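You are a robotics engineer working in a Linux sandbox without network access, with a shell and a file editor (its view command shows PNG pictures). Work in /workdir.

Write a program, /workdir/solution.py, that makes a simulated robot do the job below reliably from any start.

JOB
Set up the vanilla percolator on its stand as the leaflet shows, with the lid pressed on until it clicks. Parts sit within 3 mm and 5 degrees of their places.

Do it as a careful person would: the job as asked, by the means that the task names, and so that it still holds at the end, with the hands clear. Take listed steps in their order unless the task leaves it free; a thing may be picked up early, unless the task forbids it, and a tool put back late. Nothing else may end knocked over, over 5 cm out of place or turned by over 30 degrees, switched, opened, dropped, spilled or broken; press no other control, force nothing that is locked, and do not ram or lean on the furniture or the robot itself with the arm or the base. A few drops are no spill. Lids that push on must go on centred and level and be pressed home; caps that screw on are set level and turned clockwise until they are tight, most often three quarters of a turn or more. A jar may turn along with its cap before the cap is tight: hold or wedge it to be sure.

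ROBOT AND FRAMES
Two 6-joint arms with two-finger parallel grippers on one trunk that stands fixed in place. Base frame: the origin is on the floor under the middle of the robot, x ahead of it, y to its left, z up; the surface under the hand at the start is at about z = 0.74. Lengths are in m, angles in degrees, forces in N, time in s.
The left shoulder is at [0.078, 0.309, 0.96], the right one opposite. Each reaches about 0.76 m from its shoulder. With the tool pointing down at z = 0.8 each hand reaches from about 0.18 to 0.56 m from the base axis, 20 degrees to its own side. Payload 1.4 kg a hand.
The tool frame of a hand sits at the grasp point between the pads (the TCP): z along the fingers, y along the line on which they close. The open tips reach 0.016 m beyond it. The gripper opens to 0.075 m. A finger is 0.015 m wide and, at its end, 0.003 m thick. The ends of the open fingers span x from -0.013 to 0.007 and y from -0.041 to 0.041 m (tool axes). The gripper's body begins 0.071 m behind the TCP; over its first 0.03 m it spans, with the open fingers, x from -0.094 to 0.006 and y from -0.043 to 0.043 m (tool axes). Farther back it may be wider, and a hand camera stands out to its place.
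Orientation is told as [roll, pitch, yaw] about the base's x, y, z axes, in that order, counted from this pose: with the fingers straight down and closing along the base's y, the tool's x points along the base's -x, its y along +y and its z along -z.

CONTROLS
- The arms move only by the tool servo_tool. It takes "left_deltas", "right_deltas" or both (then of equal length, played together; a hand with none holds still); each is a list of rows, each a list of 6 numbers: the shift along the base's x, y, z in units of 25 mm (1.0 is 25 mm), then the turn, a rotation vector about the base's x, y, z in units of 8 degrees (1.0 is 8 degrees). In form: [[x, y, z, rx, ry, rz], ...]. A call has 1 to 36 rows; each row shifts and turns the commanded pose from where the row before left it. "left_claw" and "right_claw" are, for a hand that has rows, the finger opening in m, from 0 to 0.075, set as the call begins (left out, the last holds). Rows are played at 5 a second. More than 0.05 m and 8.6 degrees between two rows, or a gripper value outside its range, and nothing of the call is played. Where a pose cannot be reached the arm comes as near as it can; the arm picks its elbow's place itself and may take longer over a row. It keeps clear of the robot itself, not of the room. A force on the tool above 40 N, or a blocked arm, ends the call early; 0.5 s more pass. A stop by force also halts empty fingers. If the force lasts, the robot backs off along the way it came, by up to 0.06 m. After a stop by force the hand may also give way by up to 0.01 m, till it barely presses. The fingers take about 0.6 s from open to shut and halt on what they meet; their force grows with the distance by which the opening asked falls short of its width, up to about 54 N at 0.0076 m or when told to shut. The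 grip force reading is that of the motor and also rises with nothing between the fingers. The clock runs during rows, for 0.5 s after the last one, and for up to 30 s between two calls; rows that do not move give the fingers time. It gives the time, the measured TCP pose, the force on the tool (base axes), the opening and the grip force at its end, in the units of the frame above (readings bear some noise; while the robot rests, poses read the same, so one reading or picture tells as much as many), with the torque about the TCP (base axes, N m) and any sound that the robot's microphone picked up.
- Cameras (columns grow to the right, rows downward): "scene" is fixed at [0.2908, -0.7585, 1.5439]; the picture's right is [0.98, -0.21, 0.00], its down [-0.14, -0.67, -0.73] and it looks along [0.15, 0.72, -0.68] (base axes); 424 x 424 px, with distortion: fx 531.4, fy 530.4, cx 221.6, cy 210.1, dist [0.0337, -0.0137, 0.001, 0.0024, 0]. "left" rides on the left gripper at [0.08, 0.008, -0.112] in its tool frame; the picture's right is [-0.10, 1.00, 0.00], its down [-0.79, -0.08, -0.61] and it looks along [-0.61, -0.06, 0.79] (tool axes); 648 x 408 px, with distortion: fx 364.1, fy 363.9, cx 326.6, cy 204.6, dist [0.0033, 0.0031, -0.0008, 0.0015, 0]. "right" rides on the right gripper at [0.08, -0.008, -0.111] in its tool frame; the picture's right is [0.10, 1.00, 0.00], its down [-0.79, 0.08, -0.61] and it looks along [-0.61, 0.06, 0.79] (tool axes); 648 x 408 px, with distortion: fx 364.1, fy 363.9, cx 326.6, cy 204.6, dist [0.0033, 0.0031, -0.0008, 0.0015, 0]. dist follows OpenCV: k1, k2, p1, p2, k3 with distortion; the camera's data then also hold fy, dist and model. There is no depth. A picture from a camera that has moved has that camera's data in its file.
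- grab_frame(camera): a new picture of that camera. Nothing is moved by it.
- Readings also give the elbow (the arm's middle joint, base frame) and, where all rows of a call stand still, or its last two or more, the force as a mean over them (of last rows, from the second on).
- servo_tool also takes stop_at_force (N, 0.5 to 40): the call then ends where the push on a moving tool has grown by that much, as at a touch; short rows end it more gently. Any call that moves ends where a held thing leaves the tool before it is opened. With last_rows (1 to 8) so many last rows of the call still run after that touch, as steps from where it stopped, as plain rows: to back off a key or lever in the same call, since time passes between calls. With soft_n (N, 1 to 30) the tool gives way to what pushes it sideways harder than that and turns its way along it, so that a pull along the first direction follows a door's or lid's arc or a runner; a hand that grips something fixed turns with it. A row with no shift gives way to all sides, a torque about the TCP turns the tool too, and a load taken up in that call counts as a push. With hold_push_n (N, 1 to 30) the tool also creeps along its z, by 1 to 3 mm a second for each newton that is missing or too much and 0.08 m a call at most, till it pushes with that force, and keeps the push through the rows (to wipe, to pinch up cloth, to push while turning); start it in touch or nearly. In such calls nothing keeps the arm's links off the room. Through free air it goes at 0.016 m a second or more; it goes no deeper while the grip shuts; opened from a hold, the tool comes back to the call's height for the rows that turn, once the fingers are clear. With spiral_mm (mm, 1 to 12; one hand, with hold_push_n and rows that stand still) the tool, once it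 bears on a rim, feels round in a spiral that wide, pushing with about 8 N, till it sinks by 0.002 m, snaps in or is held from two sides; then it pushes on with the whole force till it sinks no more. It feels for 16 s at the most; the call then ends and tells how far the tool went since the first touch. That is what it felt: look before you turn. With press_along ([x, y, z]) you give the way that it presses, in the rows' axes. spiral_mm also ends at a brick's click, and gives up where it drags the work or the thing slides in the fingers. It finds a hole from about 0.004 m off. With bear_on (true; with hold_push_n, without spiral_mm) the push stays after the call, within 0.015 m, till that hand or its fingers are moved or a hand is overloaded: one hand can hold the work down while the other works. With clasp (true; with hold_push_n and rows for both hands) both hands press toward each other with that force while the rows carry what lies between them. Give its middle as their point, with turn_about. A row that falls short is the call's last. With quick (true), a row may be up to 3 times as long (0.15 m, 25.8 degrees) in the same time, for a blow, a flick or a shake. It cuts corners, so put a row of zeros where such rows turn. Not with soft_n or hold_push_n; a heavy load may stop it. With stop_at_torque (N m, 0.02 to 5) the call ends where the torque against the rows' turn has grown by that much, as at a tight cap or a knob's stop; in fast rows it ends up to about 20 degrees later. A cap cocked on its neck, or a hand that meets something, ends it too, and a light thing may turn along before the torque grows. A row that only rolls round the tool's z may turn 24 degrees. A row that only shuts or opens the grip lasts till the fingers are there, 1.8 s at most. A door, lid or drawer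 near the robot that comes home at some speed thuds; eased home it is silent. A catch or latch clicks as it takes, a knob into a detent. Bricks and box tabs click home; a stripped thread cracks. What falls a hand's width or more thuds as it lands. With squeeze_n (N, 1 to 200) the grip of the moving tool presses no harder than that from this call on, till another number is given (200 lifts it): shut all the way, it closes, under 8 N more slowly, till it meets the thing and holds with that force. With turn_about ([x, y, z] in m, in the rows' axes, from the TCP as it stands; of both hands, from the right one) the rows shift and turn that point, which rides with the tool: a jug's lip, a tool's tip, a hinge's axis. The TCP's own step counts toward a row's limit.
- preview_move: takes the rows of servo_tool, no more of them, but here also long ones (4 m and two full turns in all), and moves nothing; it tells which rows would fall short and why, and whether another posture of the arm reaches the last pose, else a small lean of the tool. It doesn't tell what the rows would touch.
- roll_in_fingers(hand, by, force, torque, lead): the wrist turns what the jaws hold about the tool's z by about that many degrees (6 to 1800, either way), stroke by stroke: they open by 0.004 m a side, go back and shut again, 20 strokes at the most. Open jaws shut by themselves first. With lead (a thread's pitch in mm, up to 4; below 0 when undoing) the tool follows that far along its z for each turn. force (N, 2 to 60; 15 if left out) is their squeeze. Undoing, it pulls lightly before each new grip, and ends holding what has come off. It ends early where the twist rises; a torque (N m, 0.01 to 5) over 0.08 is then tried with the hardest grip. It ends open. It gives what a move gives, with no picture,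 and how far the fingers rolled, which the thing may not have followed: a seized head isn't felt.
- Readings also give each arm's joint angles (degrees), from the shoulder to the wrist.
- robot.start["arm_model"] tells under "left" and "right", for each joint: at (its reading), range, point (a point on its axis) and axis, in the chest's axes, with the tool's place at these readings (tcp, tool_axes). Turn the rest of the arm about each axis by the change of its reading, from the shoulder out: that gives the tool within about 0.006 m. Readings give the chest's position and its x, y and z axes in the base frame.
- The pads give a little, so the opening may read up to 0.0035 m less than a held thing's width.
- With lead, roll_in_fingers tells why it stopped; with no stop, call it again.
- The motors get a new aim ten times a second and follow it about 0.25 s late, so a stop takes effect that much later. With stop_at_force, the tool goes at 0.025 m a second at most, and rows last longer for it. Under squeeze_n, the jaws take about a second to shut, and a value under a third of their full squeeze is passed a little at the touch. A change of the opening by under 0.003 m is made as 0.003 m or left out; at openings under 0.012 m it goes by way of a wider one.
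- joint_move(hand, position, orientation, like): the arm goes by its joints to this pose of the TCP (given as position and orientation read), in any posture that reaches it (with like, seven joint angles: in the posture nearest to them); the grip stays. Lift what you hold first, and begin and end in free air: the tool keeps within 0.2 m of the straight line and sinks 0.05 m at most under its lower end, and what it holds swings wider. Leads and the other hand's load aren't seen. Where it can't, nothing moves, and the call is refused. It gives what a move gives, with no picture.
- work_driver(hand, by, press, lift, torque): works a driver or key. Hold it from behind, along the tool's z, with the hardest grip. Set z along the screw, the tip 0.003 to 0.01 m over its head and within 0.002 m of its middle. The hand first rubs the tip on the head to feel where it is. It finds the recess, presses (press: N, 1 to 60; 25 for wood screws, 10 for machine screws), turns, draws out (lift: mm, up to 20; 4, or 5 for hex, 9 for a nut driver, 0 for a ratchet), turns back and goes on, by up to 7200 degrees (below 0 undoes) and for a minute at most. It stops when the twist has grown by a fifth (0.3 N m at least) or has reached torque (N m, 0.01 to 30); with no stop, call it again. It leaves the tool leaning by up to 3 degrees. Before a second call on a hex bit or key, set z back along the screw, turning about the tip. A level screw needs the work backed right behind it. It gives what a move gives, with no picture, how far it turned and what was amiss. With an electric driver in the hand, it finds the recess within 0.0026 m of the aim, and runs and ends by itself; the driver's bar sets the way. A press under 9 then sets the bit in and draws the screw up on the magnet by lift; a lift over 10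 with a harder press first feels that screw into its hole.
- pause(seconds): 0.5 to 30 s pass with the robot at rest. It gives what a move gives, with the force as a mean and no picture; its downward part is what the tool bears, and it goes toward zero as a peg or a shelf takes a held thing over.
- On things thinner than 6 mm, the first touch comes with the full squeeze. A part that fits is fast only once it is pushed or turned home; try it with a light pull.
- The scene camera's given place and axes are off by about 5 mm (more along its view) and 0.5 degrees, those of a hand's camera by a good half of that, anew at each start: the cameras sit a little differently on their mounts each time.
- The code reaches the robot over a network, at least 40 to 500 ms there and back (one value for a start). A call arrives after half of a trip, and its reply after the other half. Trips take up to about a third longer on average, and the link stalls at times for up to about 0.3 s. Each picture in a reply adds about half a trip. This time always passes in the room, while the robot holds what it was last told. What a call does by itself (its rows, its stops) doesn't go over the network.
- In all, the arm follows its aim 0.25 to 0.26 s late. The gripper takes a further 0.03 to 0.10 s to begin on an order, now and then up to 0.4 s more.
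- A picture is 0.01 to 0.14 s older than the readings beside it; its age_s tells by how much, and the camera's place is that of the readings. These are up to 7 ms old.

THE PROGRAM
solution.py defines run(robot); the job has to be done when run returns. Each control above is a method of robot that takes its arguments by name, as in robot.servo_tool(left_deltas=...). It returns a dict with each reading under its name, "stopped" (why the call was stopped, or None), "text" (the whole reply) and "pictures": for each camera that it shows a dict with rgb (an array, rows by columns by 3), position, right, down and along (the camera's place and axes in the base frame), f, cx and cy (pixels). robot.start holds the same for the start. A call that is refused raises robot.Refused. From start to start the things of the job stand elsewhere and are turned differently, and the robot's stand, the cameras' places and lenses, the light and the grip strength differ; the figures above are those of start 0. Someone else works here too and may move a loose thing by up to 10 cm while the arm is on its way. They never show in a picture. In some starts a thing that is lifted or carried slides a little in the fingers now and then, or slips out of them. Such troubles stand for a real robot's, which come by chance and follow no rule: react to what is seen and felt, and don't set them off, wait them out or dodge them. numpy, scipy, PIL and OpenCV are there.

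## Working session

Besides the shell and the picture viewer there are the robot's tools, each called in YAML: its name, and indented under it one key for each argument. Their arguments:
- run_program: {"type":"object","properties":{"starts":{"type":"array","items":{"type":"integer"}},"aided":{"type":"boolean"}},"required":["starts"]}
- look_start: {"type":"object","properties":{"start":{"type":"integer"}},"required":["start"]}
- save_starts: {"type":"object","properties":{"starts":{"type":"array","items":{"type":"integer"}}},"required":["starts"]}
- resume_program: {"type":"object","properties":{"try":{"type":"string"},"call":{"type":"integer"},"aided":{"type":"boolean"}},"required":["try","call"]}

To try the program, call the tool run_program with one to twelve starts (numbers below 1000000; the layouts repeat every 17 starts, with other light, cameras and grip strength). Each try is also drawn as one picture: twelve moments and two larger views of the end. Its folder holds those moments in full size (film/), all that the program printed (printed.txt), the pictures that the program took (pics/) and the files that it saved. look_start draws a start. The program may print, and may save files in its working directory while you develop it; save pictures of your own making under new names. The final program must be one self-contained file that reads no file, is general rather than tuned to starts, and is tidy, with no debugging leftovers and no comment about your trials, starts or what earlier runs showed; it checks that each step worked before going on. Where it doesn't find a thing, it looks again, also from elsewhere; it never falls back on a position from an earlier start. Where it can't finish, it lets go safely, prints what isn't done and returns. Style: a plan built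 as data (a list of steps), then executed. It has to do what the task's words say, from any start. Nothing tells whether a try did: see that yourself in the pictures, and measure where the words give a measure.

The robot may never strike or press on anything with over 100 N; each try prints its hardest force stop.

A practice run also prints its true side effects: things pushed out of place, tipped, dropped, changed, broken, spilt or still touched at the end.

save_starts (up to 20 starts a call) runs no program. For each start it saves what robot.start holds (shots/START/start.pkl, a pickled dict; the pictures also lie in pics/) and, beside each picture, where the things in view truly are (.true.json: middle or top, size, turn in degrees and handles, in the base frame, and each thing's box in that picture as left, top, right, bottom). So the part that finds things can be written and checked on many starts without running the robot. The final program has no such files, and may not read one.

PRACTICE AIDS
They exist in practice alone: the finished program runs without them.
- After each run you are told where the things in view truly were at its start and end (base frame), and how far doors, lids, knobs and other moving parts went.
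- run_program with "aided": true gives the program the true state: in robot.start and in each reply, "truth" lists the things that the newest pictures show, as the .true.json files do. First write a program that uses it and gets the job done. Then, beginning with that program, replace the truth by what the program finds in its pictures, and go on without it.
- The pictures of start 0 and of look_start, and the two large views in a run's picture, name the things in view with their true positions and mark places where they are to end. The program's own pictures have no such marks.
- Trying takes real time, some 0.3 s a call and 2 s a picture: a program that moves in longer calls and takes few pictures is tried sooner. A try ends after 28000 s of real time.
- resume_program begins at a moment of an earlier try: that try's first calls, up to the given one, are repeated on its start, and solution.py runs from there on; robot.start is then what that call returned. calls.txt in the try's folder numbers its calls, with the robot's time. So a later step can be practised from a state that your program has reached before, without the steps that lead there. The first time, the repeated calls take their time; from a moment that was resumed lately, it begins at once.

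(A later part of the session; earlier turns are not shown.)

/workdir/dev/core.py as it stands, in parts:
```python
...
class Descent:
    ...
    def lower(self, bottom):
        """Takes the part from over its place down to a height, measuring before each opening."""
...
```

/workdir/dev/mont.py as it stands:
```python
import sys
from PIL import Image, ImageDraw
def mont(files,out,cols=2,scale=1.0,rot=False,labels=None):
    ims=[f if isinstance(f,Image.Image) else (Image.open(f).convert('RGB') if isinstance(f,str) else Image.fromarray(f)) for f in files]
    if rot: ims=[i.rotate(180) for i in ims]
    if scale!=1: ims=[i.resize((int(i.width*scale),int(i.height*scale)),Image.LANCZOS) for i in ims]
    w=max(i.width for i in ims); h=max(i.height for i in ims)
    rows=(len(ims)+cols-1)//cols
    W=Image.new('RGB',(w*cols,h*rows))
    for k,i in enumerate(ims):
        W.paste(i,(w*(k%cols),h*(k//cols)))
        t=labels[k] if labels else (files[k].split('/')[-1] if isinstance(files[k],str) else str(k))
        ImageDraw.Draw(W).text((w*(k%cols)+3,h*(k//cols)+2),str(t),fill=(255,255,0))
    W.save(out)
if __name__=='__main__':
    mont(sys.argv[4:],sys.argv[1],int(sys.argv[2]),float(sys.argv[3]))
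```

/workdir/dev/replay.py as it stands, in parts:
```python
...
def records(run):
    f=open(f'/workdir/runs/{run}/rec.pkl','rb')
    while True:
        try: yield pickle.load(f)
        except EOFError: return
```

```bash
cd /workdir; cat src/d_models.py; sed -n 1,200p src/a_geom.py | grep -n "^def \|^[A-Z_]* *=" ; grep -n "^def \|^class \|    def " src/b_chain.py src/c_shapes.py src/e_vision.py src/f_calib.py src/f2_find.py
```

```text
# ---------------------------------------------------------------- the kit, the bench and the hands
# The world frame is that of the stand: its origin lies under the ring's middle, on the board's top.

WORLD = np.eye(4)
TABLE_LEVEL = -8 * MM
POST = [(0, 16.5), (6.93, 16.5, "|"), (6.93, 85.4, "o"), (3.42, 85.4, "|"), (3.42, 100.2, "o"),
        (1.5, 103.2, "o"), (0, 103.2)]
BOARD = slab(oblong(20, 280, 640, 11.1), -8, 0, drawn=[0], step=12 * MM)
STAND = [slab(oblong(0, 98.4, 148.4, 3), 0, 15.3, drawn=[15.3], step=7 * MM),
         slab(oblong(0, 99.8, 149.8, 3), 3.6, 14.3, drawn=[3.6], step=7 * MM),
         Lathe([(24.75, 16.5, "o"), (30, 16.5, "o"), (30, 20.8, "o"), (24.75, 20.8, "o")]),
         Lathe(POST, (0, 55.1, 0)), Lathe(POST, (0, -55.1, 0))]
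LABEL = slab([(-102.9, 50.2), (-115.3, 50.2), (-115.3, -50.2), (-102.9, -50.2)], 0, 0.3,
             drawn=[0.3], step=7 * MM)
CUP = Lathe([(20, 0, "o|"), (20, 32, "o"), (16.5, 32, "o"), (16.5, 0)], (-50, 245.3, 0))
PEDESTAL = Lathe([(0, 0), (14, 0, "o"), (14, 7, "o"), (0, 7)], (70.5, -140.2, 0))
RAILS = [box((55, 105), (y - 3, y + 3), (0, 7)) for y in (165, 235)]
RIG = Shape(BOARD, LABEL, *STAND, CUP, PEDESTAL)
GROUND = Shape(BOARD, box((-400, 600), (-800, 800), (-60, -8)), PEDESTAL, *RAILS)
FIXTURES = Shape(*STAND, CUP)
NEIGHBOURS = Shape(
    Block([(x, y, z) for y in (-250, 270) for x, z in ((180, -8), (270, 265), (420, -8))]),  # leaflet
    Block([(x, y, -8) for x in (32, 150) for y in (412, 650)]
          + [(x, y, 45) for x in (58, 120) for y in (470, 600)]),  # the heap of cloth
    box((-500, 500), (-900, -458), (100, 154)),  # side table
    box((-500, 500), (-900, -505), (-60, 228)))  # its frame and what stands on it

PLATE_OUTLINE = [(sense * x, sense * y) for sense in (1, -1) for x, y in
                 [(27.8, -4.7), (27.8, 4.7), (10.5, 61.7), (4.1, 66.8), (-4.1, 66.8), (-10.5, 61.7)]]
SHAPES = {
    "beaker": Shape(Lathe([(0, 0), (23.5, 0), (23.5, 1.7, "o|"), (24.1, 53), (24.35, 55.6, "o"),
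                           (22.2, 55.6, "o"), (22.2, 2), (0, 2)], opaque=False), turned=True),
    "plate": Shape(slab(PLATE_OUTLINE, 0.4, 9.9, drawn=[0.4, 9.9],
                        bores=[(0, 0, 15.85), (0, 55, 3.85), (0, -55, 3.85)])),
    "body": Shape(Lathe([(0, 0), (3.3, 0, "|"), (15.4, 20, "o|"), (15.4, 30), (26, 30.4, "o"),
                         (26, 33, "o|"), (26, 77), (29, 77, "o"), (29, 79.3, "o"), (26, 79.3, "|"),
                         (26, 89.2, "o"), (23.2, 89.2, "o"), (23.2, 33), (0, 33)]), turned=True),
    "sieve": Shape(Lathe([(0, 0), (22.3, 0.3, "o"), (21.7, 3.9, "o"), (5.94, 3.9, "|"),
                          (5.94, 79.1, "o"), (2.66, 82.2, "o"), (0, 82.2)]), turned=True),
    "basket": Shape(Lathe([(6.5, 0, "o"), (22, 0, "o|"), (22, 63.9, "o"), (19.5, 63.9, "o"),
                           (6.8, 63.5, "o")]), turned=True),
    "disc": Shape(Lathe([(6.45, 0, "o"), (22.15, 0, "o"), (22.15, 3, "o"), (12, 3.45, "o|"),
                         (12, 12.06, "o"), (6.45, 12.06, "o")]), turned=True),
    "lid": Shape(Lathe([(26.5, 0, "o"), (29.4, 0, "o|"), (29.4, 43.4, "o"), (8.4, 43.4, "|"),
                        (9.9, 57.3, "o"), (0, 57.3), (0, 40), (26.5, 40)]), turned=True),
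}

# A finger's cross-sections along the tool's z: (z, front x, back x, inner y, outer y).
FINGER = np.array([(16, -5.6, 5.0, 0, 2.7), (8, -13.4, 5.1, 0, 4.2), (-5, -23, 5.2, 0, 6.2),
                   (-20, -39, 5.3, 1.5, 11), (-40, -55.7, 5.5, 2.4, 19.5), (-58, -88, 5.7, 2.9, 26.4),
                   (-71, -94, 5.7, 3, 34)])
OPEN = 75 * MM


def finger_lines(opening):
    """The edges of both fingers that the hand's own camera sees, as solids without a body."""
    z, front, back, inner, outer = FINGER[:-1].T
    lines = []
    for sense in (1, -1):
        inside, outside = sense * (opening / MM / 2 + np.array([inner, outer]))
        lines += [np.c_[back, outside, z], np.c_[front, inside, z],
                  [(back[0], inside[0], z[0]), (back[0], outside[0], z[0])],
                  [(back[0], inside[0], z[0]), (front[0], inside[0], z[0])]]
    corners = [(x, y, z) for x in (-90, -80) for y in (-5, 5) for z in (-150, -140)]
    return Shape(Block(corners, lines, step=2.5 * MM))


@cache
def hand_shape(opening_mm):
    """What a hand hides, a little too large."""
    solids = [box((-96, 8), (-88, 88), (-110, -68)), box((-80, -8), (-35, 35), (-210, -110))]
    for sense in (1, -1):
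        for sections in FINGER[:3], FINGER[2:]:
            solids.append(Block([(x, sense * (opening_mm / 2 + y), z + (z > 10))
                                 for z, front, back, inner, outer in sections
                                 for x in (front - 1.5, back + 0.5) for y in (inner - 0.3, outer + 1)]))
    return Shape(*solids)


@cache
def hand_cloud(opening_mm):
    """Points on a hand, and how much farther than the fingertips each has to stay from things."""
    points = []
    for z in np.r_[16:-20:-4, -20:-72:-8]:
        front, back, inner, outer = (np.interp(-z, -FINGER[:, 0], column) for column in FINGER.T[1:])
        for x in np.linspace(front, back, 2 + int((back - front) / (6 if z > -20 else 12))):
            points += [(x, sense * (opening_mm / 2 + y), z, max(0, -z) / 25)
                       for sense in (1, -1) for y in (inner, outer)]
    span = max(45, opening_mm / 2 + 42)
    points += [(x, y, z, 5) for x in np.linspace(-94, 6, 7) for y in np.linspace(-span, span, 11)
               for z in (-73, -100) if z > -80 or abs(y) == span or x in (-94, 6)]
    points += [(-44, 0, z, 42) for z in (-125, -160, -195)]
    points += [(x, 0, -124, 10) for x in (15, 35, 55)]
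    points += [(80 + 0.61 * back + 0.79 * out, y, -112 - 0.79 * back + 0.61 * out, 4.5)  # the camera
               for back in (-1, 12, 25) for out in (-13, 0, 13) for y in (-21, -7, 7, 21)]
    points = np.array(points) * MM
    return points[:, :3], points[:, 3]
11:MM = 0.001
12:DEG = math.pi / 180
13:UP = np.array([0.0, 0.0, 1.0])
19:def length(v):
23:def unit(v):
28:def dot(a, b):
32:def skew(v):
36:def turn(vector):
43:def turn_vector(matrix):
47:def frame(position=(0, 0, 0), rotation=np.eye(3)):
54:def origin(pose):
58:def axis_of(pose):
62:def rotate(matrix, vector):
66:def inverse(pose):
71:def apply(pose, points):
76:def point_at(pose, point):
80:def shifted(pose, shift):
84:def spin(angle):
89:def hinge(point, vector):
95:def nudged(pose, twist):
100:def twist_between(a, b):
105:def between(a, b, share):
109:def least_turn(a, b):
118:def angle_between(a, b):
122:def angle_about(axis, a, b):
127:def wrapped(angle):
131:def spread(shift, angle):
src/b_chain.py:7:class Chain:
src/b_chain.py:10:    def __init__(self, start, side):
src/b_chain.py:22:    def links(self, angles):
src/b_chain.py:29:    def pose(self, angles):
src/b_chain.py:32:    def solve(self, pose):
src/c_shapes.py:9:def strung(corners, step):
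src/c_shapes.py:19:def circled(centre, radius):
src/c_shapes.py:26:def joined(edges):
src/c_shapes.py:31:class Lathe:
src/c_shapes.py:37:    def __init__(self, profile, at=(0, 0, 0), opaque=True):
src/c_shapes.py:48:    def edges(self, eye):
src/c_shapes.py:60:    def hides(self, points, eye):
src/c_shapes.py:80:    def distance(self, points):
src/c_shapes.py:90:class Block:
src/c_shapes.py:93:    def __init__(self, corners, lines=(), bores=(), step=EDGE_STEP):
src/c_shapes.py:102:    def edges(self, eye):
src/c_shapes.py:105:    def hides(self, points, eye):
src/c_shapes.py:117:    def distance(self, points):
src/c_shapes.py:121:def box(xs, ys, zs):
src/c_shapes.py:125:def slab(outline, bottom, top, drawn=(), **options):
src/c_shapes.py:131:def oblong(middle, width, span, radius):
src/c_shapes.py:139:class Shape:
src/c_shapes.py:145:    def __init__(self, *solids, turned=False):
src/c_shapes.py:152:    def hides(self, points, eye):
src/c_shapes.py:160:    def edges(self, eye):
src/c_shapes.py:165:    def sketch(self, elevation_index):
src/c_shapes.py:174:    def distance(self, points, horizon):
src/e_vision.py:8:def camera_pose(picture):
src/e_vision.py:13:class View:
src/e_vision.py:16:    def __init__(self, picture):
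src/e_vision.py:30:    def project(self, points):
src/e_vision.py:34:    def shows(self, points, margin=4):
src/e_vision.py:43:    def smooth(self):
src/e_vision.py:48:    def open_area(self):
src/e_vision.py:62:    def explain(self, shape, pose):
src/e_vision.py:74:    def edge_layers(self):
src/e_vision.py:95:    def variety(self):
src/e_vision.py:102:    def edge_maps(self, reach):
src/e_vision.py:112:    def evidence(self, poses, points, directions, reach):
src/e_vision.py:125:    def in_sight(self, shape, pose, camera, points):
src/e_vision.py:134:    def outline(self, shape, pose, camera):
src/e_vision.py:140:    def nearest_edges(self, pixels, normals, width):
src/e_vision.py:160:class Fit:
src/e_vision.py:173:    def quality(self):
src/e_vision.py:177:def align(shapes, expected, doubt, views, widths, start=None):
src/e_vision.py:223:def likely_twists(doubt, judge, reaches, count, keep, seed=0):
src/f_calib.py:8:class Calibration:
src/f_calib.py:21:    def __init__(self, chains, mounts):
src/f_calib.py:29:    def columns(self, side):
src/f_calib.py:32:    def world_from_base(self, values=None):
src/f_calib.py:36:    def camera(self, side, reading, values=None):
src/f_calib.py:56:    def tool(self, side, reading):
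src/f_calib.py:59:    def reading_for(self, side, tool, rounds=3):
src/f_calib.py:66:    def slopes(self, side, reading):
src/f_calib.py:70:    def play(self, side, slopes):
src/f_calib.py:75:    def expect(self, side, reading):
src/f_calib.py:80:    def learn(self, side, reading, camera, knowledge):
src/f_calib.py:105:def blur_of(view, doubt, points):
src/f_calib.py:113:def sight_rig(view):
src/f_calib.py:129:        def judge(twists, reach):
src/f_calib.py:141:def sight_fingers(views, openings, nominal):
src/f_calib.py:146:    def judge(twists, reach):
src/f2_find.py:11:def warmth(rgb):
src/f2_find.py:16:def coolness(rgb):
src/f2_find.py:20:def darkness(rgb):
src/f2_find.py:24:def whiteness(rgb):
src/f2_find.py:28:def steeliness(rgb):
src/f2_find.py:43:def middle_of(name, pose):
src/f2_find.py:47:def tilt_of(pose):
src/f2_find.py:51:def ground_level(places):
src/f2_find.py:59:def resting_poses(name, tilt, places, headings):
src/f2_find.py:69:def weigh(name, poses, views, reach):
src/f2_find.py:89:def colour_match(name, pose, views):
src/f2_find.py:102:def end_over_end(name, pose):
src/f2_find.py:106:def about_middle(name, shift, angle):
src/f2_find.py:114:def polish(name, poses, views, rounds, random):
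src/f2_find.py:128:def distinct(name, poses, count):
src/f2_find.py:140:def busy_places(name, views, taken):
src/f2_find.py:161:def facing(name, pose, views):
src/f2_find.py:172:def rests(name, pose, taken):
src/f2_find.py:179:def spot(name, views, taken):
```

```bash
cd /workdir; grep -n "=====\|TROUBLE" runs/012_start5[89]/log.txt; awk '/===== body/{c++} c==1' runs/012_start59/log.txt | cut -c1-190 | head -30
```

```text
runs/012_start58/log.txt:16:===== beaker
runs/012_start58/log.txt:43:===== plate
runs/012_start58/log.txt:70:===== body
runs/012_start58/log.txt:84:TROUBLE the fingers missed the body
runs/012_start58/log.txt:86:===== body
runs/012_start58/log.txt:89:TROUBLE the body has been moved
runs/012_start59/log.txt:16:===== beaker
runs/012_start59/log.txt:45:===== plate
runs/012_start59/log.txt:76:===== body
runs/012_start59/log.txt:92:TROUBLE the fingers missed the body
runs/012_start59/log.txt:94:===== body
runs/012_start59/log.txt:130:===== sieve
runs/012_start59/log.txt:167:===== basket
runs/012_start59/log.txt:208:===== disc
runs/012_start59/log.txt:241:===== lid
===== body
move body right a37 cost 0.0
#90 t181 l travel n23 [-199.8 367.1 212.7] lag [ 1.0 -0.4 0.7] F [1.3, 0.5, -0.6] w70.4  left joints allow a turn about the tool's z of: [110.0, -130.0]
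#91 t184 r travel n12 [-95.1 71.9 193.5] lag [ 1.1 -0.8 2.6] F [-1.6, -1.6, -1.8] w75.0  right joints allow a turn about the tool's z of: [120.0, -120.0]
  #92 sight_rest body q0.68 m[150]/[211] [-26.1 129.1  0.2] tilt 0.1 moved [-0.1 -0.1 0.2] 0.0deg sd [0.5 0.5 0.6] ERR [-0.1 0.1 -0.2] truetilt 0
#93 t187 r travel n8 [-52.5 107.5 129.9] lag [-1.8 1.3 -2.6] F [5.6, 5.3, 0.1] w75.0  right joints allow a turn about the tool's z of: [120.0, -120.0]
  #94 sight_rest body q0.72 m[151]/[199] [-26.1 129.3 -0.1] tilt 0.3 moved [ 0.0 0.1 -0.3] 0.4deg sd [0.4 0.3 0.2] ERR [ 0.1 0.4 -0.5] truetilt 0
#95 t189 r take n7 [-37.0 119.3 108.7] lag [-0.7 -0.3 1.5] F [-5.5, -5.2, 0.4] w75.0  right joints allow a turn about the tool's z of: [120.0, -120.0]
  #96 sight_rest body q0.71 m[149]/[199] [-26.2 129.2 -0.1] tilt 0.3 moved [ 0.0 -0.0 -0.0] 0.2deg sd [0.3 0.3 0.2] ERR [-0.0 0.4 -0.5] truetilt 0
#97 t191 r take n3 [-30.8 126.1 99.2] lag [-0.5 0.7 2.7] F [1.3, 1.3, 0.3] w75.0  right joints allow a turn about the tool's z of: [120.0, -120.0]
#98 t192 r settle n3 [-29.8 125.9 98.4] lag [0.1 1.1 4.6] F [0.5, 0.4, -0.3] w75.0  right joints allow a turn about the tool's z of: [120.0, -120.0]
#99 t194 r settle n3 [-29.7 125.7 97.9] lag [0.6 1.4 5.9] F [-0.7, -0.2, 1.0] w75.0  right joints allow a turn about the tool's z of: [120.0, -120.0]
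#100 t195 r settle n3 [-31.1 123.8 94.7] lag [-0.3 -0.1 4.0] F [-1.3, -1.1, 0.3] w75.0  right joints allow a turn about the tool's z of: [120.0, -120.0]
#101 t196 r settle n3 [-29.7 125.5 95.4] lag [0.4 0.3 4.8] F [0.2, 0.5, 1.1] w75.0  right joints allow a turn about the tool's z of: [120.0, -120.0]
#102 t199 r grip n4 [-29.9 125.8 94.4] lag [0.2 0.7 3.8] F [0.4, -0.1, 1.2] w57.5  right joints allow a turn about the tool's z of: [120.0, -120.0]
#103 t200 r grip n4 [-29.3 125.9 94.0] lag [0.8 0.8 3.4] F [-0.4, 1.2, -0.3] w75.0  right joints allow a turn about the tool's z of: [120.0, -120.0]
TROUBLE the fingers missed the body
#104 t202 r take n6 [-47.7 108.2 122.5] lag [ 1.4 1.2 -1.4] F [2.8, 2.8, 0.0] w75.0  right joints allow a turn about the tool's z of: [120.0, -120.0]
```

```bash
cd /workdir; sed -i 's/  \(left\|right\) joints allow.*//' runs/012_start5[89]/log.txt; sed -n 70,90p runs/012_start58/log.txt | cut -c1-170; echo; sed -n 94,129p runs/012_start59/log.txt | cut -c1-170
```

```text
===== body
move body left a37 cost 0.0
#84 t171 r travel n15 [-212.0 -287.4 210.3] lag [-0.0 -0.3 -1.7] F [-1.2, 0.5, -0.1] w74.9
#85 t176 l travel n20 [-111.0 310.8 152.5] lag [ 1.5 -2.2 -2.1] F [3.1, -0.2, 0.4] w74.9
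  #86 sight_rest body q0.65 m[139]/[205] [-72.1 317.3 -0.7] tilt 0.4 moved [ 1.0 -0.1 -0.7] 0.5deg sd [0.5 0.3 0.5] ERR [ 0.6 0.3 -1.1] truetilt 0
#87 t179 l travel n10 [-105.7 320.3 130.3] lag [ 0.1 -1.0 -1.2] F [1.4, -0.1, 0.1] w74.9
  #88 sight_rest body q0.73 m[146]/[191] [-72.8 317.3 -0.5] tilt 0.3 moved [-0.7 -0.0 0.2] 0.7deg sd [0.5 0.3 0.4] ERR [ 0.4 0.2 -0.9] truetilt 0
#89 t181 l take n7 [-88.4 319.2 106.1] lag [-2.0 0.3 -0.5] F [-3.0, 0.8, -0.3] w74.9
#90 t183 l settle n3 [-85.6 318.5 107.2] lag [-0.8 -0.2 0.6] F [-0.9, 0.0, 0.1] w74.9
  #91 sight_rest body q0.71 m[150]/[202] [-72.9 317.3 -0.3] tilt 0.3 moved [-0.2 -0.0 0.4] 0.0deg sd [0.4 0.3 0.3] ERR [ 0.4 0.2 -0.7] truetilt 0
#92 t184 l take n3 [-79.9 317.6 95.5] lag [-3.2 -0.0 -0.7] F [-1.3, 0.1, 1.4] w74.9
#93 t186 l settle n3 [-77.3 317.7 95.7] lag [-1.9 -0.1 -0.5] F [-0.7, 0.5, 0.7] w74.9
#94 t189 l grip n4 [-75.6 318.0 96.1] lag [-0.2 0.2 0.0] F [-0.7, 0.5, 0.1] w0.0
#95 t191 l grip n4 [-75.6 317.9 96.1] lag [-0.2 0.1 0.0] F [0.3, -0.4, 0.7] w74.9
TROUBLE the fingers missed the body
#96 t193 l take n6 [-98.6 319.9 131.3] lag [ 1.2 -1.4 -0.5] F [2.1, 0.1, -0.6] w74.9
===== body
move body left a37 cost 0.0
#97 t196 l travel n10 [-112.7 313.5 154.5] lag [-0.6 0.6 0.4] F [-2.8, 1.5, -0.8] w74.9
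TROUBLE the body has been moved
Traceback (most recent call last):

===== body
move body right a38 cost 0.0
#105 t205 r travel n8 [-96.0 71.8 193.1] lag [ 0.2 -1.0 2.2] F [-2.0, -3.3, -1.1] w75.0
  #106 sight_rest body q0.70 m[156]/[213] [-26.4 129.1  0.3] tilt 0.7 moved [-0.2 -0.0 0.4] 0.8deg sd [0.6 0.5 0.6] ERR [-0.1 -0.3 -0.1] truetilt 1
#107 t208 r travel n8 [-52.1 106.1 130.2] lag [-2.0 0.6 -2.5] F [1.2, 1.4, 0.1] w75.0
  #108 sight_rest body q0.74 m[152]/[196] [-26.3 129.1  0.0] tilt 0.7 moved [ 0.1 0.0 -0.3] 0.3deg sd [0.4 0.3 0.3] ERR [ 0.2 -0.1 -0.4] truetilt 1
#109 t210 r take n7 [-37.2 118.0 110.6] lag [-1.3 -0.8 3.2] F [-2.1, -1.5, -0.5] w75.0
#110 t211 r settle n3 [-35.8 119.0 109.2] lag [-0.9 -0.3 5.0] F [-0.9, -0.8, 0.9] w75.0
  #111 sight_rest body q0.73 m[152]/[198] [-26.1 129.2 -0.1] tilt 0.6 moved [ 0.3 0.2 -0.2] 0.1deg sd [0.3 0.3 0.2] ERR [ 0.3 0.0 -0.5] truetilt 1
#112 t213 r take n3 [-30.2 124.1 96.6] lag [-1.4 -1.0 3.2] F [-2.5, -2.1, 0.5] w75.0
#113 t216 r grip n4 [-28.5 124.7 97.7] lag [ 0.3 -0.4 4.4] F [-1.8, -2.5, -0.1] w51.3
#114 t218 r take n10 body [-32.9 122.3 18.5] tilt 2.3 lag [ -5.0 -4.7 -14.6] F [0.6, -0.5, -2.2] w51.3
  #115 sight_load body q0.63 m[134]/[201] [-32.2 124.4 17.0] tilt 1.5 moved [ 0.8 2.0 -1.4] 1.0deg sd [0.3 0.3 0.2] ERR [ 0.9 1.7 -0.4] truetilt 2
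#116 t226 r travel n31 body [ -7.3 -4.2 105.0] tilt 1.3 lag [-5.4 -2.5 -5.3] F [-6.0, -2.8, -3.0] w51.3
#117 t227 r settle n3 body [ -2.5 -1.3 108.1] tilt 0.6 lag [-5.9 -2.3 -7.2] F [-0.3, 0.6, -0.7] w51.3
#118 t232 l travel n18 [-87.4 144.0 180.5] lag [-0.1 2.1 1.2] F [-0.3, 0.4, 0.4] w70.4
  #120 views plate q0.82 m[ 20 145]/[ 22 169] [-0.4 -0.2 86.1] tilt 0.6 moved [-0.4 0.1 -0.1] 0.1deg sd [0.2 0.3 0.2] ERR [-0.4 -0.2 0.2] truetilt 0
  #120 sight_load body q0.66 m[145 114]/[200 180] [ -4.0 -3.3 108.9] tilt 1.4 moved [-1.8 -1.8 0.8] 0.8deg sd [0.2 0.2 0.1] ERR [-0.2 0.5 -0.5] truetilt 1
#121 t234 r hover n3 body [ -2.9 -1.6 102.4] tilt 1.0 lag [-5.8 -2.1 -7.9] F [-7.0, -3.0, -3.8] w51.0
#122 t235 r settle n3 body [ -0.9 -1.6 103.0] tilt 0.7 lag [-5.4 -2.5 -9.9] F [-1.8, -0.8, -1.3] w50.8
#123 t237 r sink n5 body [ 1.3 -0.5 96.0] tilt 0.2 lag [-4.0 -2.0 -3.2] F [0.3, -0.6, 0.5] w50.8
#124 t238 r sink n3 body [-2.2 -0.8 90.2] tilt 0.3 lag [-5.2 -2.3 -8.2] F [7.2, 3.0, -1.2] w50.8
#125 t240 r hover n3 body [-0.4 -0.8 83.6] tilt 0.3 lag [-4.9 -3.0 -4.3] F [0.6, 0.2, -0.8] w50.8
#126 t241 r settle n3 body [ 0.4 -0.1 81.5] tilt 0.4 lag [-4.8 -2.8 -2.8] F [-0.4, -0.4, -0.5] w50.8
  #128 views plate q0.76 m[ 38 107]/[ 43 139] [-0.3 -0.4 86.2] tilt 0.6 moved [ 0.1 -0.1 0.1] 0.0deg sd [0.2 0.3 0.2] ERR [-0.4 -0.3 0.3] truetilt 0
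  #128 sight_load body q0.66 m[144 139]/[200 218] [ 0.7 -0.9 81.4] tilt 0.7 moved [ 0.3 -0.8 -0.1] 0.3deg sd [0.2 0.2 0.1] ERR [ 0.1 0.1 -0.0] truetilt 1
#129 t243 r settle n3 body [-1.6 -0.0 78.3] tilt 0.3 lag [-6.0 -3.3 -5.0] F [-2.0, -1.0, -1.9] w50.8
#130 t245 r settle n3 body [-0.5 1.0 78.2] tilt 0.3 lag [-6.0 -2.4 -5.1] F [-0.7, -0.9, -2.9] w50.8
#131 t246 r settle n3 body [ 0.8 -1.5 79.0] tilt 0.2 lag [-4.6 -3.4 -4.3] F [3.1, 1.4, -0.3] w50.8
#132 t247 r settle n3 body [-0.2 0.0 78.8] tilt 0.2 lag [-4.6 -2.6 -4.5] F [0.0, -0.5, -0.5] w50.8
#133 t249 r sink n3 body [-0.4 -0.5 71.3] tilt 0.1 lag [-4.9 -3.3 -3.4] F [-2.2, -0.4, 0.0] w50.8
#134 t250 r sink n3 body [ 0.8 0.5 66.2] tilt 0.2 lag [-4.4 -2.4 -2.3] F [1.8, 1.7, 0.5] w50.8
#135 t252 r grip n4 [ -2.1 -1.9 164.5] lag [-4.4 -2.3 -2.4] F [0.8, 0.4, 0.1] w66.0
#136 t254 r let_go n9 [-20.4 -12.6 202.6] lag [ 0.8 0.2 -0.1] F [0.1, 0.6, -0.8] w66.0
  #138 views plate q0.77 m[31 89]/[ 35 112] [-0.3 -0.5 86.1] tilt 0.7 moved [ 0.0 -0.1 -0.1] 0.2deg sd [0.2 0.3 0.3] ERR [-0.3 -0.5 0.2] truetilt 0
  #138 sight_rest body q0.72 m[132 156]/[170 223] [ 1.1 -0.1 65.8] tilt 0.1 moved [ 0.3 -0.6 -0.3] 0.2deg sd [0.3 0.3 0.1] ERR [ 0.1 -0.0 -0.6] truetilt 0
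```

```bash
cd /workdir; sed -n 16,75p runs/012_start59/log.txt | cut -c1-170; ls runs/012_start59 runs/012_start59/film
```

```text
===== beaker
move beaker left a30 cost 0.2
#27 t71 l travel n15 [-120.8 315.6 134.0] lag [-0.3 -1.2 0.1] F [2.1, -0.9, 0.5] w75.0
  #28 sight_rest beaker q0.69 m[114]/[156] [-85.3 326.0 -1.9] tilt 16.7 moved [-0.3 -0.4 0.3] 0.3deg sd [0.3 0.5 0.6] ERR [-0.1 0.0 -0.3] truetilt 17
#29 t74 l travel n9 [-109.5 343.0  85.3] lag [-0.5 0.8 -1.3] F [1.3, -0.2, 0.2] w71.1
  #30 sight_rest beaker q0.56 m[94]/[156] [-84.8 326.5 -1.9] tilt 16.0 moved [0.6 0.5 0.1] 1.3deg sd [0.3 0.5 0.5] ERR [-0.1 0.2 -0.1] truetilt 17
#31 t77 l take n7 [-97.7 341.8 59.3] lag [-3.2 1.7 0.5] F [-1.8, 0.3, 0.9] w71.1
#32 t78 l settle n3 [-94.9 340.6 58.9] lag [-3.0 1.8 0.6] F [-0.2, 0.3, 1.5] w71.1
  #33 sight_rest beaker q0.52 m[86]/[156] [-84.8 326.3 -1.5] tilt 16.0 moved [0.6 0.3 0.3] 1.6deg sd [0.3 0.4 0.4] ERR [-0.3 0.0 0.2] truetilt 17
#34 t80 l take n3 [-86.0 339.1 47.5] lag [-0.3 1.4 1.4] F [-3.5, 1.1, 0.8] w71.1
#35 t81 l settle n3 [-87.2 339.5 46.7] lag [0.3 1.8 1.5] F [0.2, 0.7, 0.3] w71.1
#36 t84 l grip n4 [-87.5 339.3 46.1] lag [-0.0 1.6 1.0] F [0.7, 0.0, 0.9] w46.7
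#37 t86 l take n9 beaker [-88.6 325.5 28.9] tilt 16.4 lag [-3.9 0.6 -3.8] F [-0.1, -0.1, -2.7] w46.7
  #38 sight_load beaker q0.49 m[76]/[146] [-89.5 326.1 29.5] tilt 16.0 moved [-0.9 0.3 0.7] 1.0deg sd [0.3 0.4 0.3] ERR [-0.6 -0.3 0.2] truetilt 17
#40 t98 l travel n44 beaker [-2.6 3.7 27.9] tilt 1.3 lag [-1.8 3.1 -7.2] F [2.7, -1.4, -0.4] w46.7
#41 t99 l settle n3 beaker [-0.3 0.5 34.3] tilt 0.3 lag [-1.6 2.7 -7.5] F [3.1, -1.9, -0.9] w46.7
#42 t104 r travel n17 [-157.0 -85.3  84.5] lag [ 1.3 -0.2 2.5] F [0.8, -0.5, 2.1] w75.0
  #44 sight_load beaker q0.51 m[85 57]/[146 121] [-0.3 -0.9 33.4] tilt 0.3 moved [-0.2 -1.1 -0.0] 0.2deg sd [0.2 0.2 0.1] ERR [-0.1 1.0 1.2] truetilt 2
#45 t106 l hover n3 beaker [-0.2 -0.4 31.4] tilt 0.2 lag [-1.4 2.0 -5.4] F [2.1, -1.1, -1.1] w46.7
#46 t108 l settle n3 beaker [-0.7 -0.1 29.4] tilt 0.2 lag [-1.9 1.9 -5.8] F [2.0, -0.7, 0.0] w46.7
#47 t109 l hover n3 beaker [-0.4 -0.6 26.0] tilt 0.1 lag [-1.8 1.5 -4.1] F [-4.7, 3.9, -0.5] w46.7
  #49 sight_load beaker q0.50 m[85 51]/[146 117] [-0.7 -0.8 26.6] tilt 0.3 moved [-0.4 -0.1 0.5] 0.3deg sd [0.2 0.2 0.1] ERR [-0.6 1.2 0.4] truetilt 2
#50 t112 l settle n3 beaker [ 0.9 1.4 23.4] tilt 0.2 lag [-1.0 2.9 -4.9] F [6.3, -4.6, -0.6] w46.7
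#51 t113 l settle n3 beaker [-0.2 -0.0 22.9] tilt 0.2 lag [-1.6 2.6 -5.4] F [0.4, 0.9, -0.6] w46.7
#52 t114 l sink n4 beaker [ 0.5 -1.4 18.6] tilt 0.7 lag [-1.1 1.5 -0.2] F [-0.9, 0.1, 0.0] w46.7
#53 t116 l sink n3 beaker [ 0.2 -0.3 17.3] tilt 0.6 lag [-0.8 0.6 -0.7] F [1.5, -1.0, 0.9] w46.7
#54 t118 l grip n4 [-0.9 2.1 64.3] lag [-0.6 1.0 -2.4] F [0.6, -0.6, 0.0] w62.7
#55 t120 l let_go n10 [-12.1 20.4 103.0] lag [-0.2 -0.2 -3.3] F [1.4, -1.7, -1.0] w62.7
  #57 sight_rest beaker q0.64 m[ 80 104]/[144 132] [ 0.1 -0.3 16.4] tilt 0.4 moved [-0.1 0.0 0.1] 0.7deg sd [0.2 0.3 0.2] ERR [0.0 0.5 0.2] truetilt 0
===== plate
move plate left a37 cost 1.4
#58 t125 r travel n17 [-204.8 -291.5 209.7] lag [-1.1 0.8 -2.3] F [-0.9, 0.3, -0.8] w75.0
#59 t130 l travel n18 [ 33.8 273.6 153.6] lag [-0.9 0.1 -0.0] F [-2.7, -0.2, -0.7] w74.8
  #60 sight_rest plate q0.88 m[178]/[192] [ 79.8 201.0  8.0] tilt 0.2 moved [-0.4 0.6 0.8] 0.3deg sd [0.3 0.6 0.8] ERR [-0.2 1.0 1.1] truetilt 0
#61 t133 l travel n9 [ 68.4 231.9 60.8] lag [-1.3 -0.5 3.9] F [-1.5, 0.0, 0.4] w74.8
  #62 sight_rest plate q0.89 m[157]/[166] [ 80.5 201.8  7.2] tilt 0.0 moved [ 0.8 0.8 -0.8] 0.2deg sd [0.2 0.5 0.3] ERR [0.5 1.8 0.3] truetilt 0
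#63 t135 l take n7 [ 74.4 216.0 31.6] lag [-1.7 2.0 0.5] F [-2.3, 0.2, 0.3] w74.8
#64 t137 l settle n3 [ 77.9 213.1 32.7] lag [0.4 0.9 2.3] F [1.7, -0.1, 0.3] w74.8
#65 t138 l settle n3 [ 76.3 214.0 30.9] lag [0.3 1.0 2.0] F [0.6, 0.5, 1.0] w74.8
  #66 sight_rest plate q0.83 m[148]/[167] [ 80.8 200.6  6.9] tilt 0.2 moved [ 0.6 -0.2 -0.2] 0.2deg sd [0.3 0.7 0.3] ERR [0.8 0.7 0.1] truetilt 0
#67 t140 l take n3 [ 77.5 207.2 20.2] lag [-1.1 2.1 2.0] F [-7.2, -0.5, 1.3] w74.8
#68 t141 l settle n3 [ 79.9 207.0 20.1] lag [0.3 2.9 1.9] F [-4.1, 0.5, -0.1] w74.8
#69 t144 l grip n4 [ 80.0 205.6 19.9] lag [0.4 1.5 1.8] F [2.2, 0.2, 0.8] w54.4
#70 t146 l take n9 plate [ 75.7 200.6 30.7] tilt 1.0 lag [ -5.4  1.5 -10.4] F [0.4, 0.2, -0.5] w54.4
  #71 sight_load plate q0.83 m[135]/[154] [ 76.7 200.9 30.1] tilt 1.0 moved [ 1.1 0.2 -0.5] 0.1deg sd [0.3 0.7 0.2] ERR [-0.2 0.9 0.2] truetilt 1
#72 t154 l travel n30 plate [ -2.5  2.1 113.5] tilt 0.8 lag [-2.4 1.9 -3.9] F [1.9, -1.0, -0.9] w54.2
#73 t155 l settle n3 plate [ -0.3  0.5 116.5] tilt 0.3 lag [-2.1 2.0 -4.5] F [2.7, -0.6, -0.2] w54.2
#74 t159 r travel n14 [-151.2 -81.1 188.7] lag [ 1.1 0.6 -0.3] F [0.6, 0.5, 0.6] w75.0
  #76 sight_load plate q0.81 m[129 111]/[154 133] [ 0.4 -0.1 116.9] tilt 0.3 moved [ 0.7 -0.7 0.6] 0.2deg sd [0.2 0.2 0.2] ERR [-0.6 -0.1 0.1] truetilt 0
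#77 t161 l hover n3 plate [ 0.4  0.2 113.7] tilt 0.3 lag [-1.5 1.8 -2.2] F [2.9, -2.1, 0.1] w54.2
#78 t162 l settle n3 plate [ -0.7  1.2 110.7] tilt 0.4 lag [-2.3 2.8 -3.7] F [0.8, -0.5, -0.1] w54.2
#79 t163 l hover n3 plate [ 0.0  0.2 109.0] tilt 0.3 lag [-1.6 1.8 -0.4] F [-0.4, -0.3, 1.1] w54.2
#80 t165 l settle n3 plate [ 0.4  0.0 108.4] tilt 0.1 lag [-1.2 1.9 0.9] F [0.4, -0.6, -1.1] w54.2
  #82 sight_load plate q0.79 m[130 107]/[154 135] [ -0.4 -0.8 108.4] tilt 0.1 moved [-0.9 -0.7 -0.0] 0.0deg sd [0.2 0.3 0.2] ERR [-0.4 0.3 0.6] truetilt 0
#83 t167 l settle n3 plate [ 0.2  0.4 107.4] tilt 0.1 lag [-1.7 1.7 1.1] F [0.6, 0.1, 0.6] w54.2
#84 t168 l sink n3 plate [ 0.8 0.4 99.8] tilt 0.1 lag [-1.2 1.7 2.0] F [5.8, -2.2, 1.8] w54.2
#85 t170 l sink n6 plate [ 0.2 -0.5 86.0] tilt 0.3 lag [-1.4 1.0 3.5] F [4.2, -1.8, 2.2] w54.2
#86 t172 l grip n4 [-1.0 5.2 96.8] lag [-1.5 0.7 1.6] F [0.5, -0.8, 0.2] w70.4
#87 t174 l let_go n10 [ -9.4 30.3 127.3] lag [-1.9 -0.2 -4.2] F [0.2, -0.8, -1.1] w70.4
  #89 sight_rest plate q0.82 m[132 143]/[161 165] [-0.0 -0.4 86.2] tilt 0.4 moved [-0.3 0.1 1.0] 0.2deg sd [0.2 0.2 0.2] ERR [-0.1 -0.4 0.3] truetilt 0
runs/012_start59:
calls.txt
film
film.png
fits.pkl
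log.txt
pics
printed.txt
rec.pkl
solution.py

runs/012_start59/film:
00_0s.png
01_29s.png
02_52s.png
03_95s.png
04_116s.png
05_154s.png
06_184s.png
07_227s.png
08_268s.png
09_338s.png
10_397s.png
11_494s.png
```

```bash
cd /workdir; cat dev/replay.py dev/show.py; python3 - <<'E'
import sys; sys.path.insert(0,'dev')
from replay import *
R=list(records('runs/012_start58')) 
for n in range(86,99):
    name,k,r=R[n]
    t=[x for x in (r.get('truth') or []) if 'body' in x['name']]
    print(n,name,r.get('time'),[(x['centre'],x['tilt']) for x in t], [l for l in r['text'].splitlines() if 'sound' in l.lower() or 'heard' in l.lower()])
print(R[94][2]['text'])
print(R[94][2].keys())
E
```

```text
import pickle
class Replay:
    def __init__(s,run):
        s.f=open(f'/workdir/runs/{run}/rec.pkl','rb'); s.start=pickle.load(s.f)[2]; s.n=0
    class Refused(Exception): pass
    def __getattr__(s,name):
        def call(**k):
            n,k0,r=pickle.load(s.f); s.n+=1
            assert n==name,(s.n,n,name); return r
        return call
def records(run):
    f=open(f'/workdir/runs/{run}/rec.pkl','rb')
    while True:
        try: yield pickle.load(f)
        except EOFError: return
from core import *
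from mont import mont
def draw(v,items,scale=2,box=None,gamma=.7,mask=False,size=None):
    "items: (shape,pose[,colour]); box: (world point, radius m)"
    im=(255*(v.rgb/255.)**gamma).astype(np.uint8)
    if mask: im=im.copy(); im[v.open_area()==0]//=2
    im=cv2.resize(im,None,fx=scale,fy=scale,interpolation=cv2.INTER_CUBIC)
    for it in items:
        P,_,_=v.outline(it[0],it[1],v.pose)
        for u in v.project(apply(inverse(v.pose)@it[1],P)): cv2.circle(im,tuple(((u+.5)*scale-.5).round().astype(int)),1,it[2] if len(it)>2 else (255,0,0),-1)
    if box is not None:
        C=point_at(inverse(v.pose),box[0]); u=np.clip(v.project(C),0,v.size-1); r=int(np.clip(box[1]/max(C[2],.03)*v.focal[0]*scale,8,600))
        im=cv2.getRectSubPix(im,(2*r,2*r),(float(u[0]*scale),float(u[1]*scale)))
    if size: im=cv2.resize(im,(size,size*im.shape[0]//im.shape[1]),interpolation=cv2.INTER_AREA)
    return np.ascontiguousarray(im[::-1,::-1])Traceback (most recent call last):
  File "<stdin>", line 3, in <module>
  File "/workdir/dev/replay.py", line 12, in records
    f=open(f'/workdir/runs/{run}/rec.pkl','rb')
FileNotFoundError: [Errno 2] No such file or directory: '/workdir/runs/runs/012_start58/rec.pkl'
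```

```bash
cd /workdir; python3 - <<'E'
import sys; sys.path.insert(0,'dev')
from replay import *
R=list(records('012_start58')) 
for n in range(86,99):
    name,k,r=R[n]
    t=[x for x in (r.get('truth') or []) if 'body' in x['name']]
    print(n,name,r.get('time'),[(x['centre'],x['tilt']) for x in t], [l for l in r['text'].splitlines() if 'sound' in l.lower() or 'heard' in l.lower()])
print(R[94][2]['text'])
print(R[94][2].keys(), R[91][2].keys())
import collections
C=collections.Counter()
for run in '012_start58','012_start59':
  for name,k,r in records(run):
    C.update(r.keys())
print(C)
E
```

```text
86 grab_frame None [([0.437, 0.277, 0.793], 0)] []
87 servo_tool 179.0 [([0.437, 0.277, 0.793], 0)] []
88 grab_frame None [([0.437, 0.277, 0.793], 0)] []
89 servo_tool 181.4 [([0.437, 0.277, 0.793], 0)] []
90 servo_tool 182.7 [([0.437, 0.277, 0.793], 0)] []
91 grab_frame None [([0.437, 0.277, 0.793], 0)] []
92 servo_tool 184.3 [([0.437, 0.277, 0.793], 0)] []
93 servo_tool 185.6 [([0.437, 0.277, 0.793], 0)] []
94 servo_tool 189.3 [([0.479, 0.448, 0.767], 86)] []
95 servo_tool 191.2 [([0.486, 0.452, 0.767], 86)] []
96 servo_tool 193.0 [([0.486, 0.452, 0.767], 86)] []
97 servo_tool 195.8 [([0.486, 0.452, 0.767], 86)] []
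98 grab_frame None [([0.486, 0.452, 0.767], 86)] []
time: 189.3
left_position: [0.4379, 0.2775, 0.8444]
left_orientation: [2.9, -37.4, -10.4]
left_wrist_force: [-0.7, 0.5, 0.1]
left_mean force: [-0.05, 0.31, -0.08]
left_moment: [-0.02, -0.02, 0.02]
left_grip_width: 0.0
left_gripper_force: 36.5
left_joint angles: [3.5, 10.9, 0.0, 131.5, 0.1, 88.8, -5.4]
left_elbow: [0.1301, 0.296, 1.2191]
right_position: [0.3009, -0.3252, 0.9565]
right_orientation: [1.3, -7.7, -5.6]
right_wrist_force: [0.1, -0.5, 0.2]
right_mean force: [-0.64, 0.32, -0.37]
right_moment: [-0.05, -0.01, -0.05]
right_grip_width: 0.0749
right_gripper_force: 0.1
right_joint angles: [-6.8, -3.8, 0.0, 112.7, 63.4, 88.5, -1.1]
right_elbow: [0.063, -0.3, 1.2229]
left joints allow a turn about the tool's z of: [110.0, -130.0]
chest position: [0.0, 0.0001, 0.9599]
chest axes: [[1.0, 0.0, 0.0], [0.0, 1.0, 0.0], [0.0, 0.0, 1.0]]
dict_keys(['stopped', 'text', 'time', 'left_position', 'left_orientation', 'left_wrist_force', 'left_mean force', 'left_moment', 'left_grip_width', 'left_gripper_force', 'left_joint angles', 'left_elbow', 'right_position', 'right_orientation', 'right_wrist_force', 'right_mean force', 'right_moment', 'right_grip_width', 'right_gripper_force', 'right_joint angles', 'right_elbow', "left joints allow a turn about the tool's z of", 'chest position', 'chest axes', 'truth', 'pictures']) dict_keys(['stopped', 'text', 'taken', 'truth', 'pictures'])
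Counter({'stopped': 375, 'text': 375, 'truth': 375, 'pictures': 375, 'time': 252, 'left_position': 252, 'left_orientation': 252, 'left_wrist_force': 252, 'left_moment': 252, 'left_grip_width': 252, 'left_gripper_force': 252, 'left_joint angles': 252, 'left_elbow': 252, 'right_position': 252, 'right_orientation': 252, 'right_wrist_force': 252, 'right_moment': 252, 'right_grip_width': 252, 'right_gripper_force': 252, 'right_joint angles': 252, 'right_elbow': 252, 'chest position': 252, 'chest axes': 252, "right joints allow a turn about the tool's z of": 142, 'taken': 123, "left joints allow a turn about the tool's z of": 108, 'left_mean force': 22, 'right_mean force': 22, 'arm_model': 2})
```

```bash
cd /workdir; python3 - <<'E'
import sys; sys.path.insert(0,'dev')
from replay import *
R=list(records('012_start58')) 
for n in range(91,97):
    name,k,r=R[n]
    print(n,name,list(r['pictures']), {a:b for a,b in k.items() if 'deltas' not in a}, r.get('left_position'))
print([x for x in R[93][2]['truth'] if 'body' in x['name']])
print(R[91][2]['text'][:300])
E
ls runs/012_start58/film; ls runs/012_start58/pics | tail -5; tail -12 runs/012_start58/calls.txt | cut -c1-200
```

```text
91 grab_frame ['left'] {'camera': 'left'} None
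92 servo_tool [] {} [0.4336, 0.2771, 0.8437]
93 servo_tool [] {} [0.4362, 0.2772, 0.8439]
94 servo_tool [] {'squeeze_n': 30, 'left_claw': 0.0} [0.4379, 0.2775, 0.8444]
95 servo_tool [] {'left_claw': 0.075} [0.4379, 0.2774, 0.8444]
96 servo_tool [] {} [0.4151, 0.2796, 0.8796]
[{'name': 'percolator body', 'centre': [0.437, 0.277, 0.793], 'size': [0.058, 0.058, 0.09], 'yaw': 16.0, 'tilt': 0, 'foot_top_z': [0.748, 0.838]}]
taken
00_0s.png
01_13s.png
02_28s.png
03_51s.png
04_75s.png
05_87s.png
06_107s.png
07_118s.png
08_136s.png
09_167s.png
10_186s.png
11_196s.png
109_left.png
112_left.json
112_left.png
121_left.json
121_left.png
87 179.0 s servo_tool
88 179.2 s grab_frame
89 181.4 s servo_tool
90 182.7 s servo_tool
91 182.9 s grab_frame
92 184.3 s servo_tool
93 185.6 s servo_tool
94 189.3 s servo_tool
95 191.2 s servo_tool
96 193.0 s servo_tool
97 195.8 s servo_tool
98 196.0 s grab_frame
```

View /workdir/runs/012_start58/film.png

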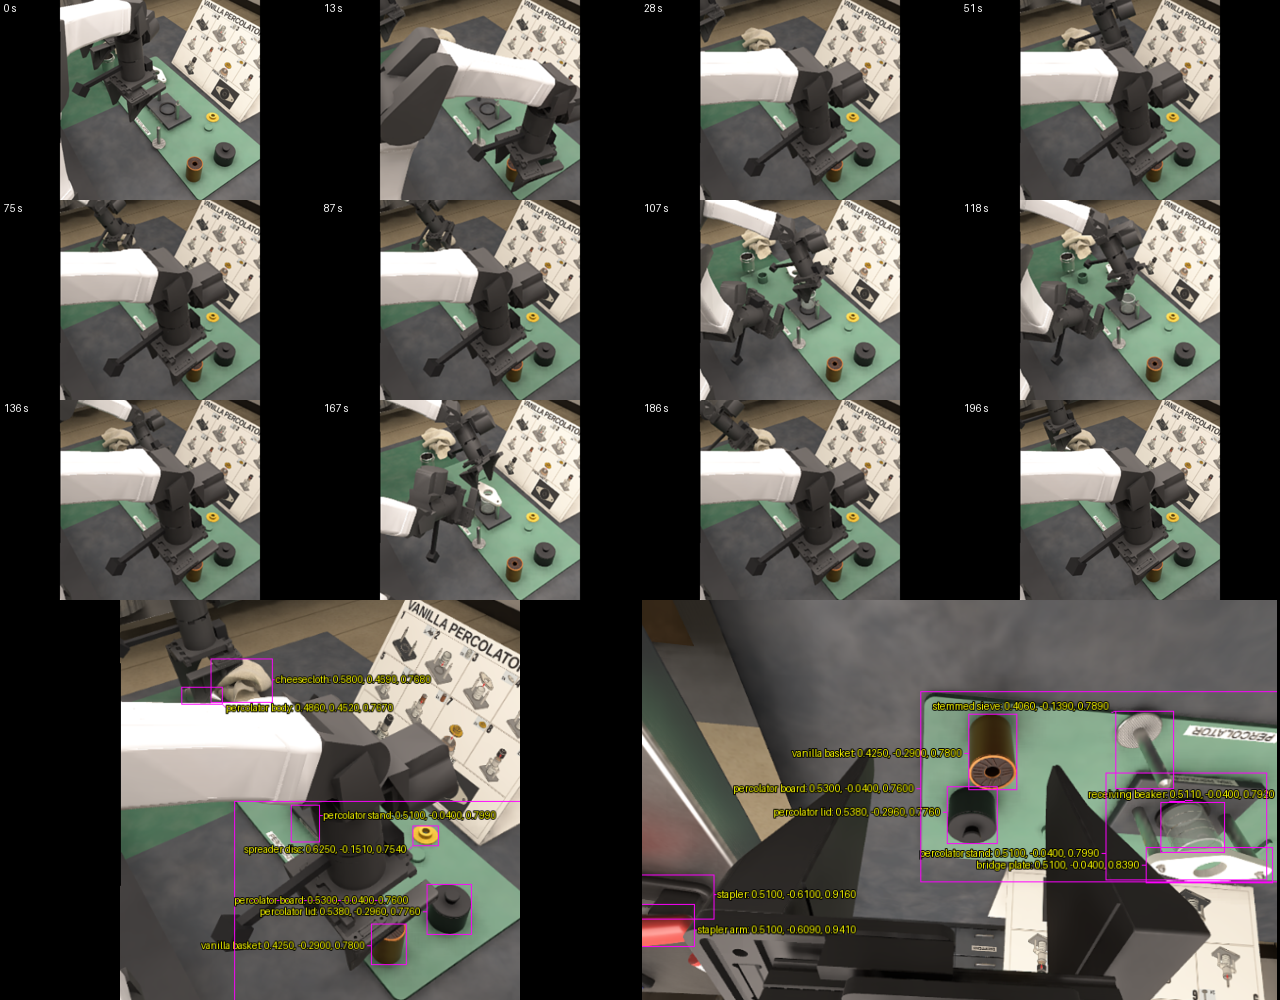

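```bash
cd /workdir; cat dev/mont.py; python3 - <<'E'
import sys; sys.path.insert(0,'dev')
from replay import *
import numpy as np, cv2
R=list(records('012_start58')) ; R2=list(records('012_start59'))
ims=[R[91][2]['pictures']['left']['rgb'],R[98][2]['pictures']['left']['rgb'],R2[96][2]['pictures']['right']['rgb'],R2[115][2]['pictures']['right']['rgb']]
ims=[(255*(i/255.)**.7).astype(np.uint8)[::-1,::-1] for i in ims]
cv2.imwrite('/tmp/a.png',np.vstack([np.hstack(ims[:2]),np.hstack(ims[2:])])[...,::-1])
E
```

```text
import sys
from PIL import Image, ImageDraw
def mont(files,out,cols=2,scale=1.0,rot=False,labels=None):
    ims=[f if isinstance(f,Image.Image) else (Image.open(f).convert('RGB') if isinstance(f,str) else Image.fromarray(f)) for f in files]
    if rot: ims=[i.rotate(180) for i in ims]
    if scale!=1: ims=[i.resize((int(i.width*scale),int(i.height*scale)),Image.LANCZOS) for i in ims]
    w=max(i.width for i in ims); h=max(i.height for i in ims)
    rows=(len(ims)+cols-1)//cols
    W=Image.new('RGB',(w*cols,h*rows))
    for k,i in enumerate(ims):
        W.paste(i,(w*(k%cols),h*(k//cols)))
        t=labels[k] if labels else (files[k].split('/')[-1] if isinstance(files[k],str) else str(k))
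        ImageDraw.Draw(W).text((w*(k%cols)+3,h*(k//cols)+2),str(t),fill=(255,255,0))
    W.save(out)
if __name__=='__main__':
    mont(sys.argv[4:],sys.argv[1],int(sys.argv[2]),float(sys.argv[3]))
```

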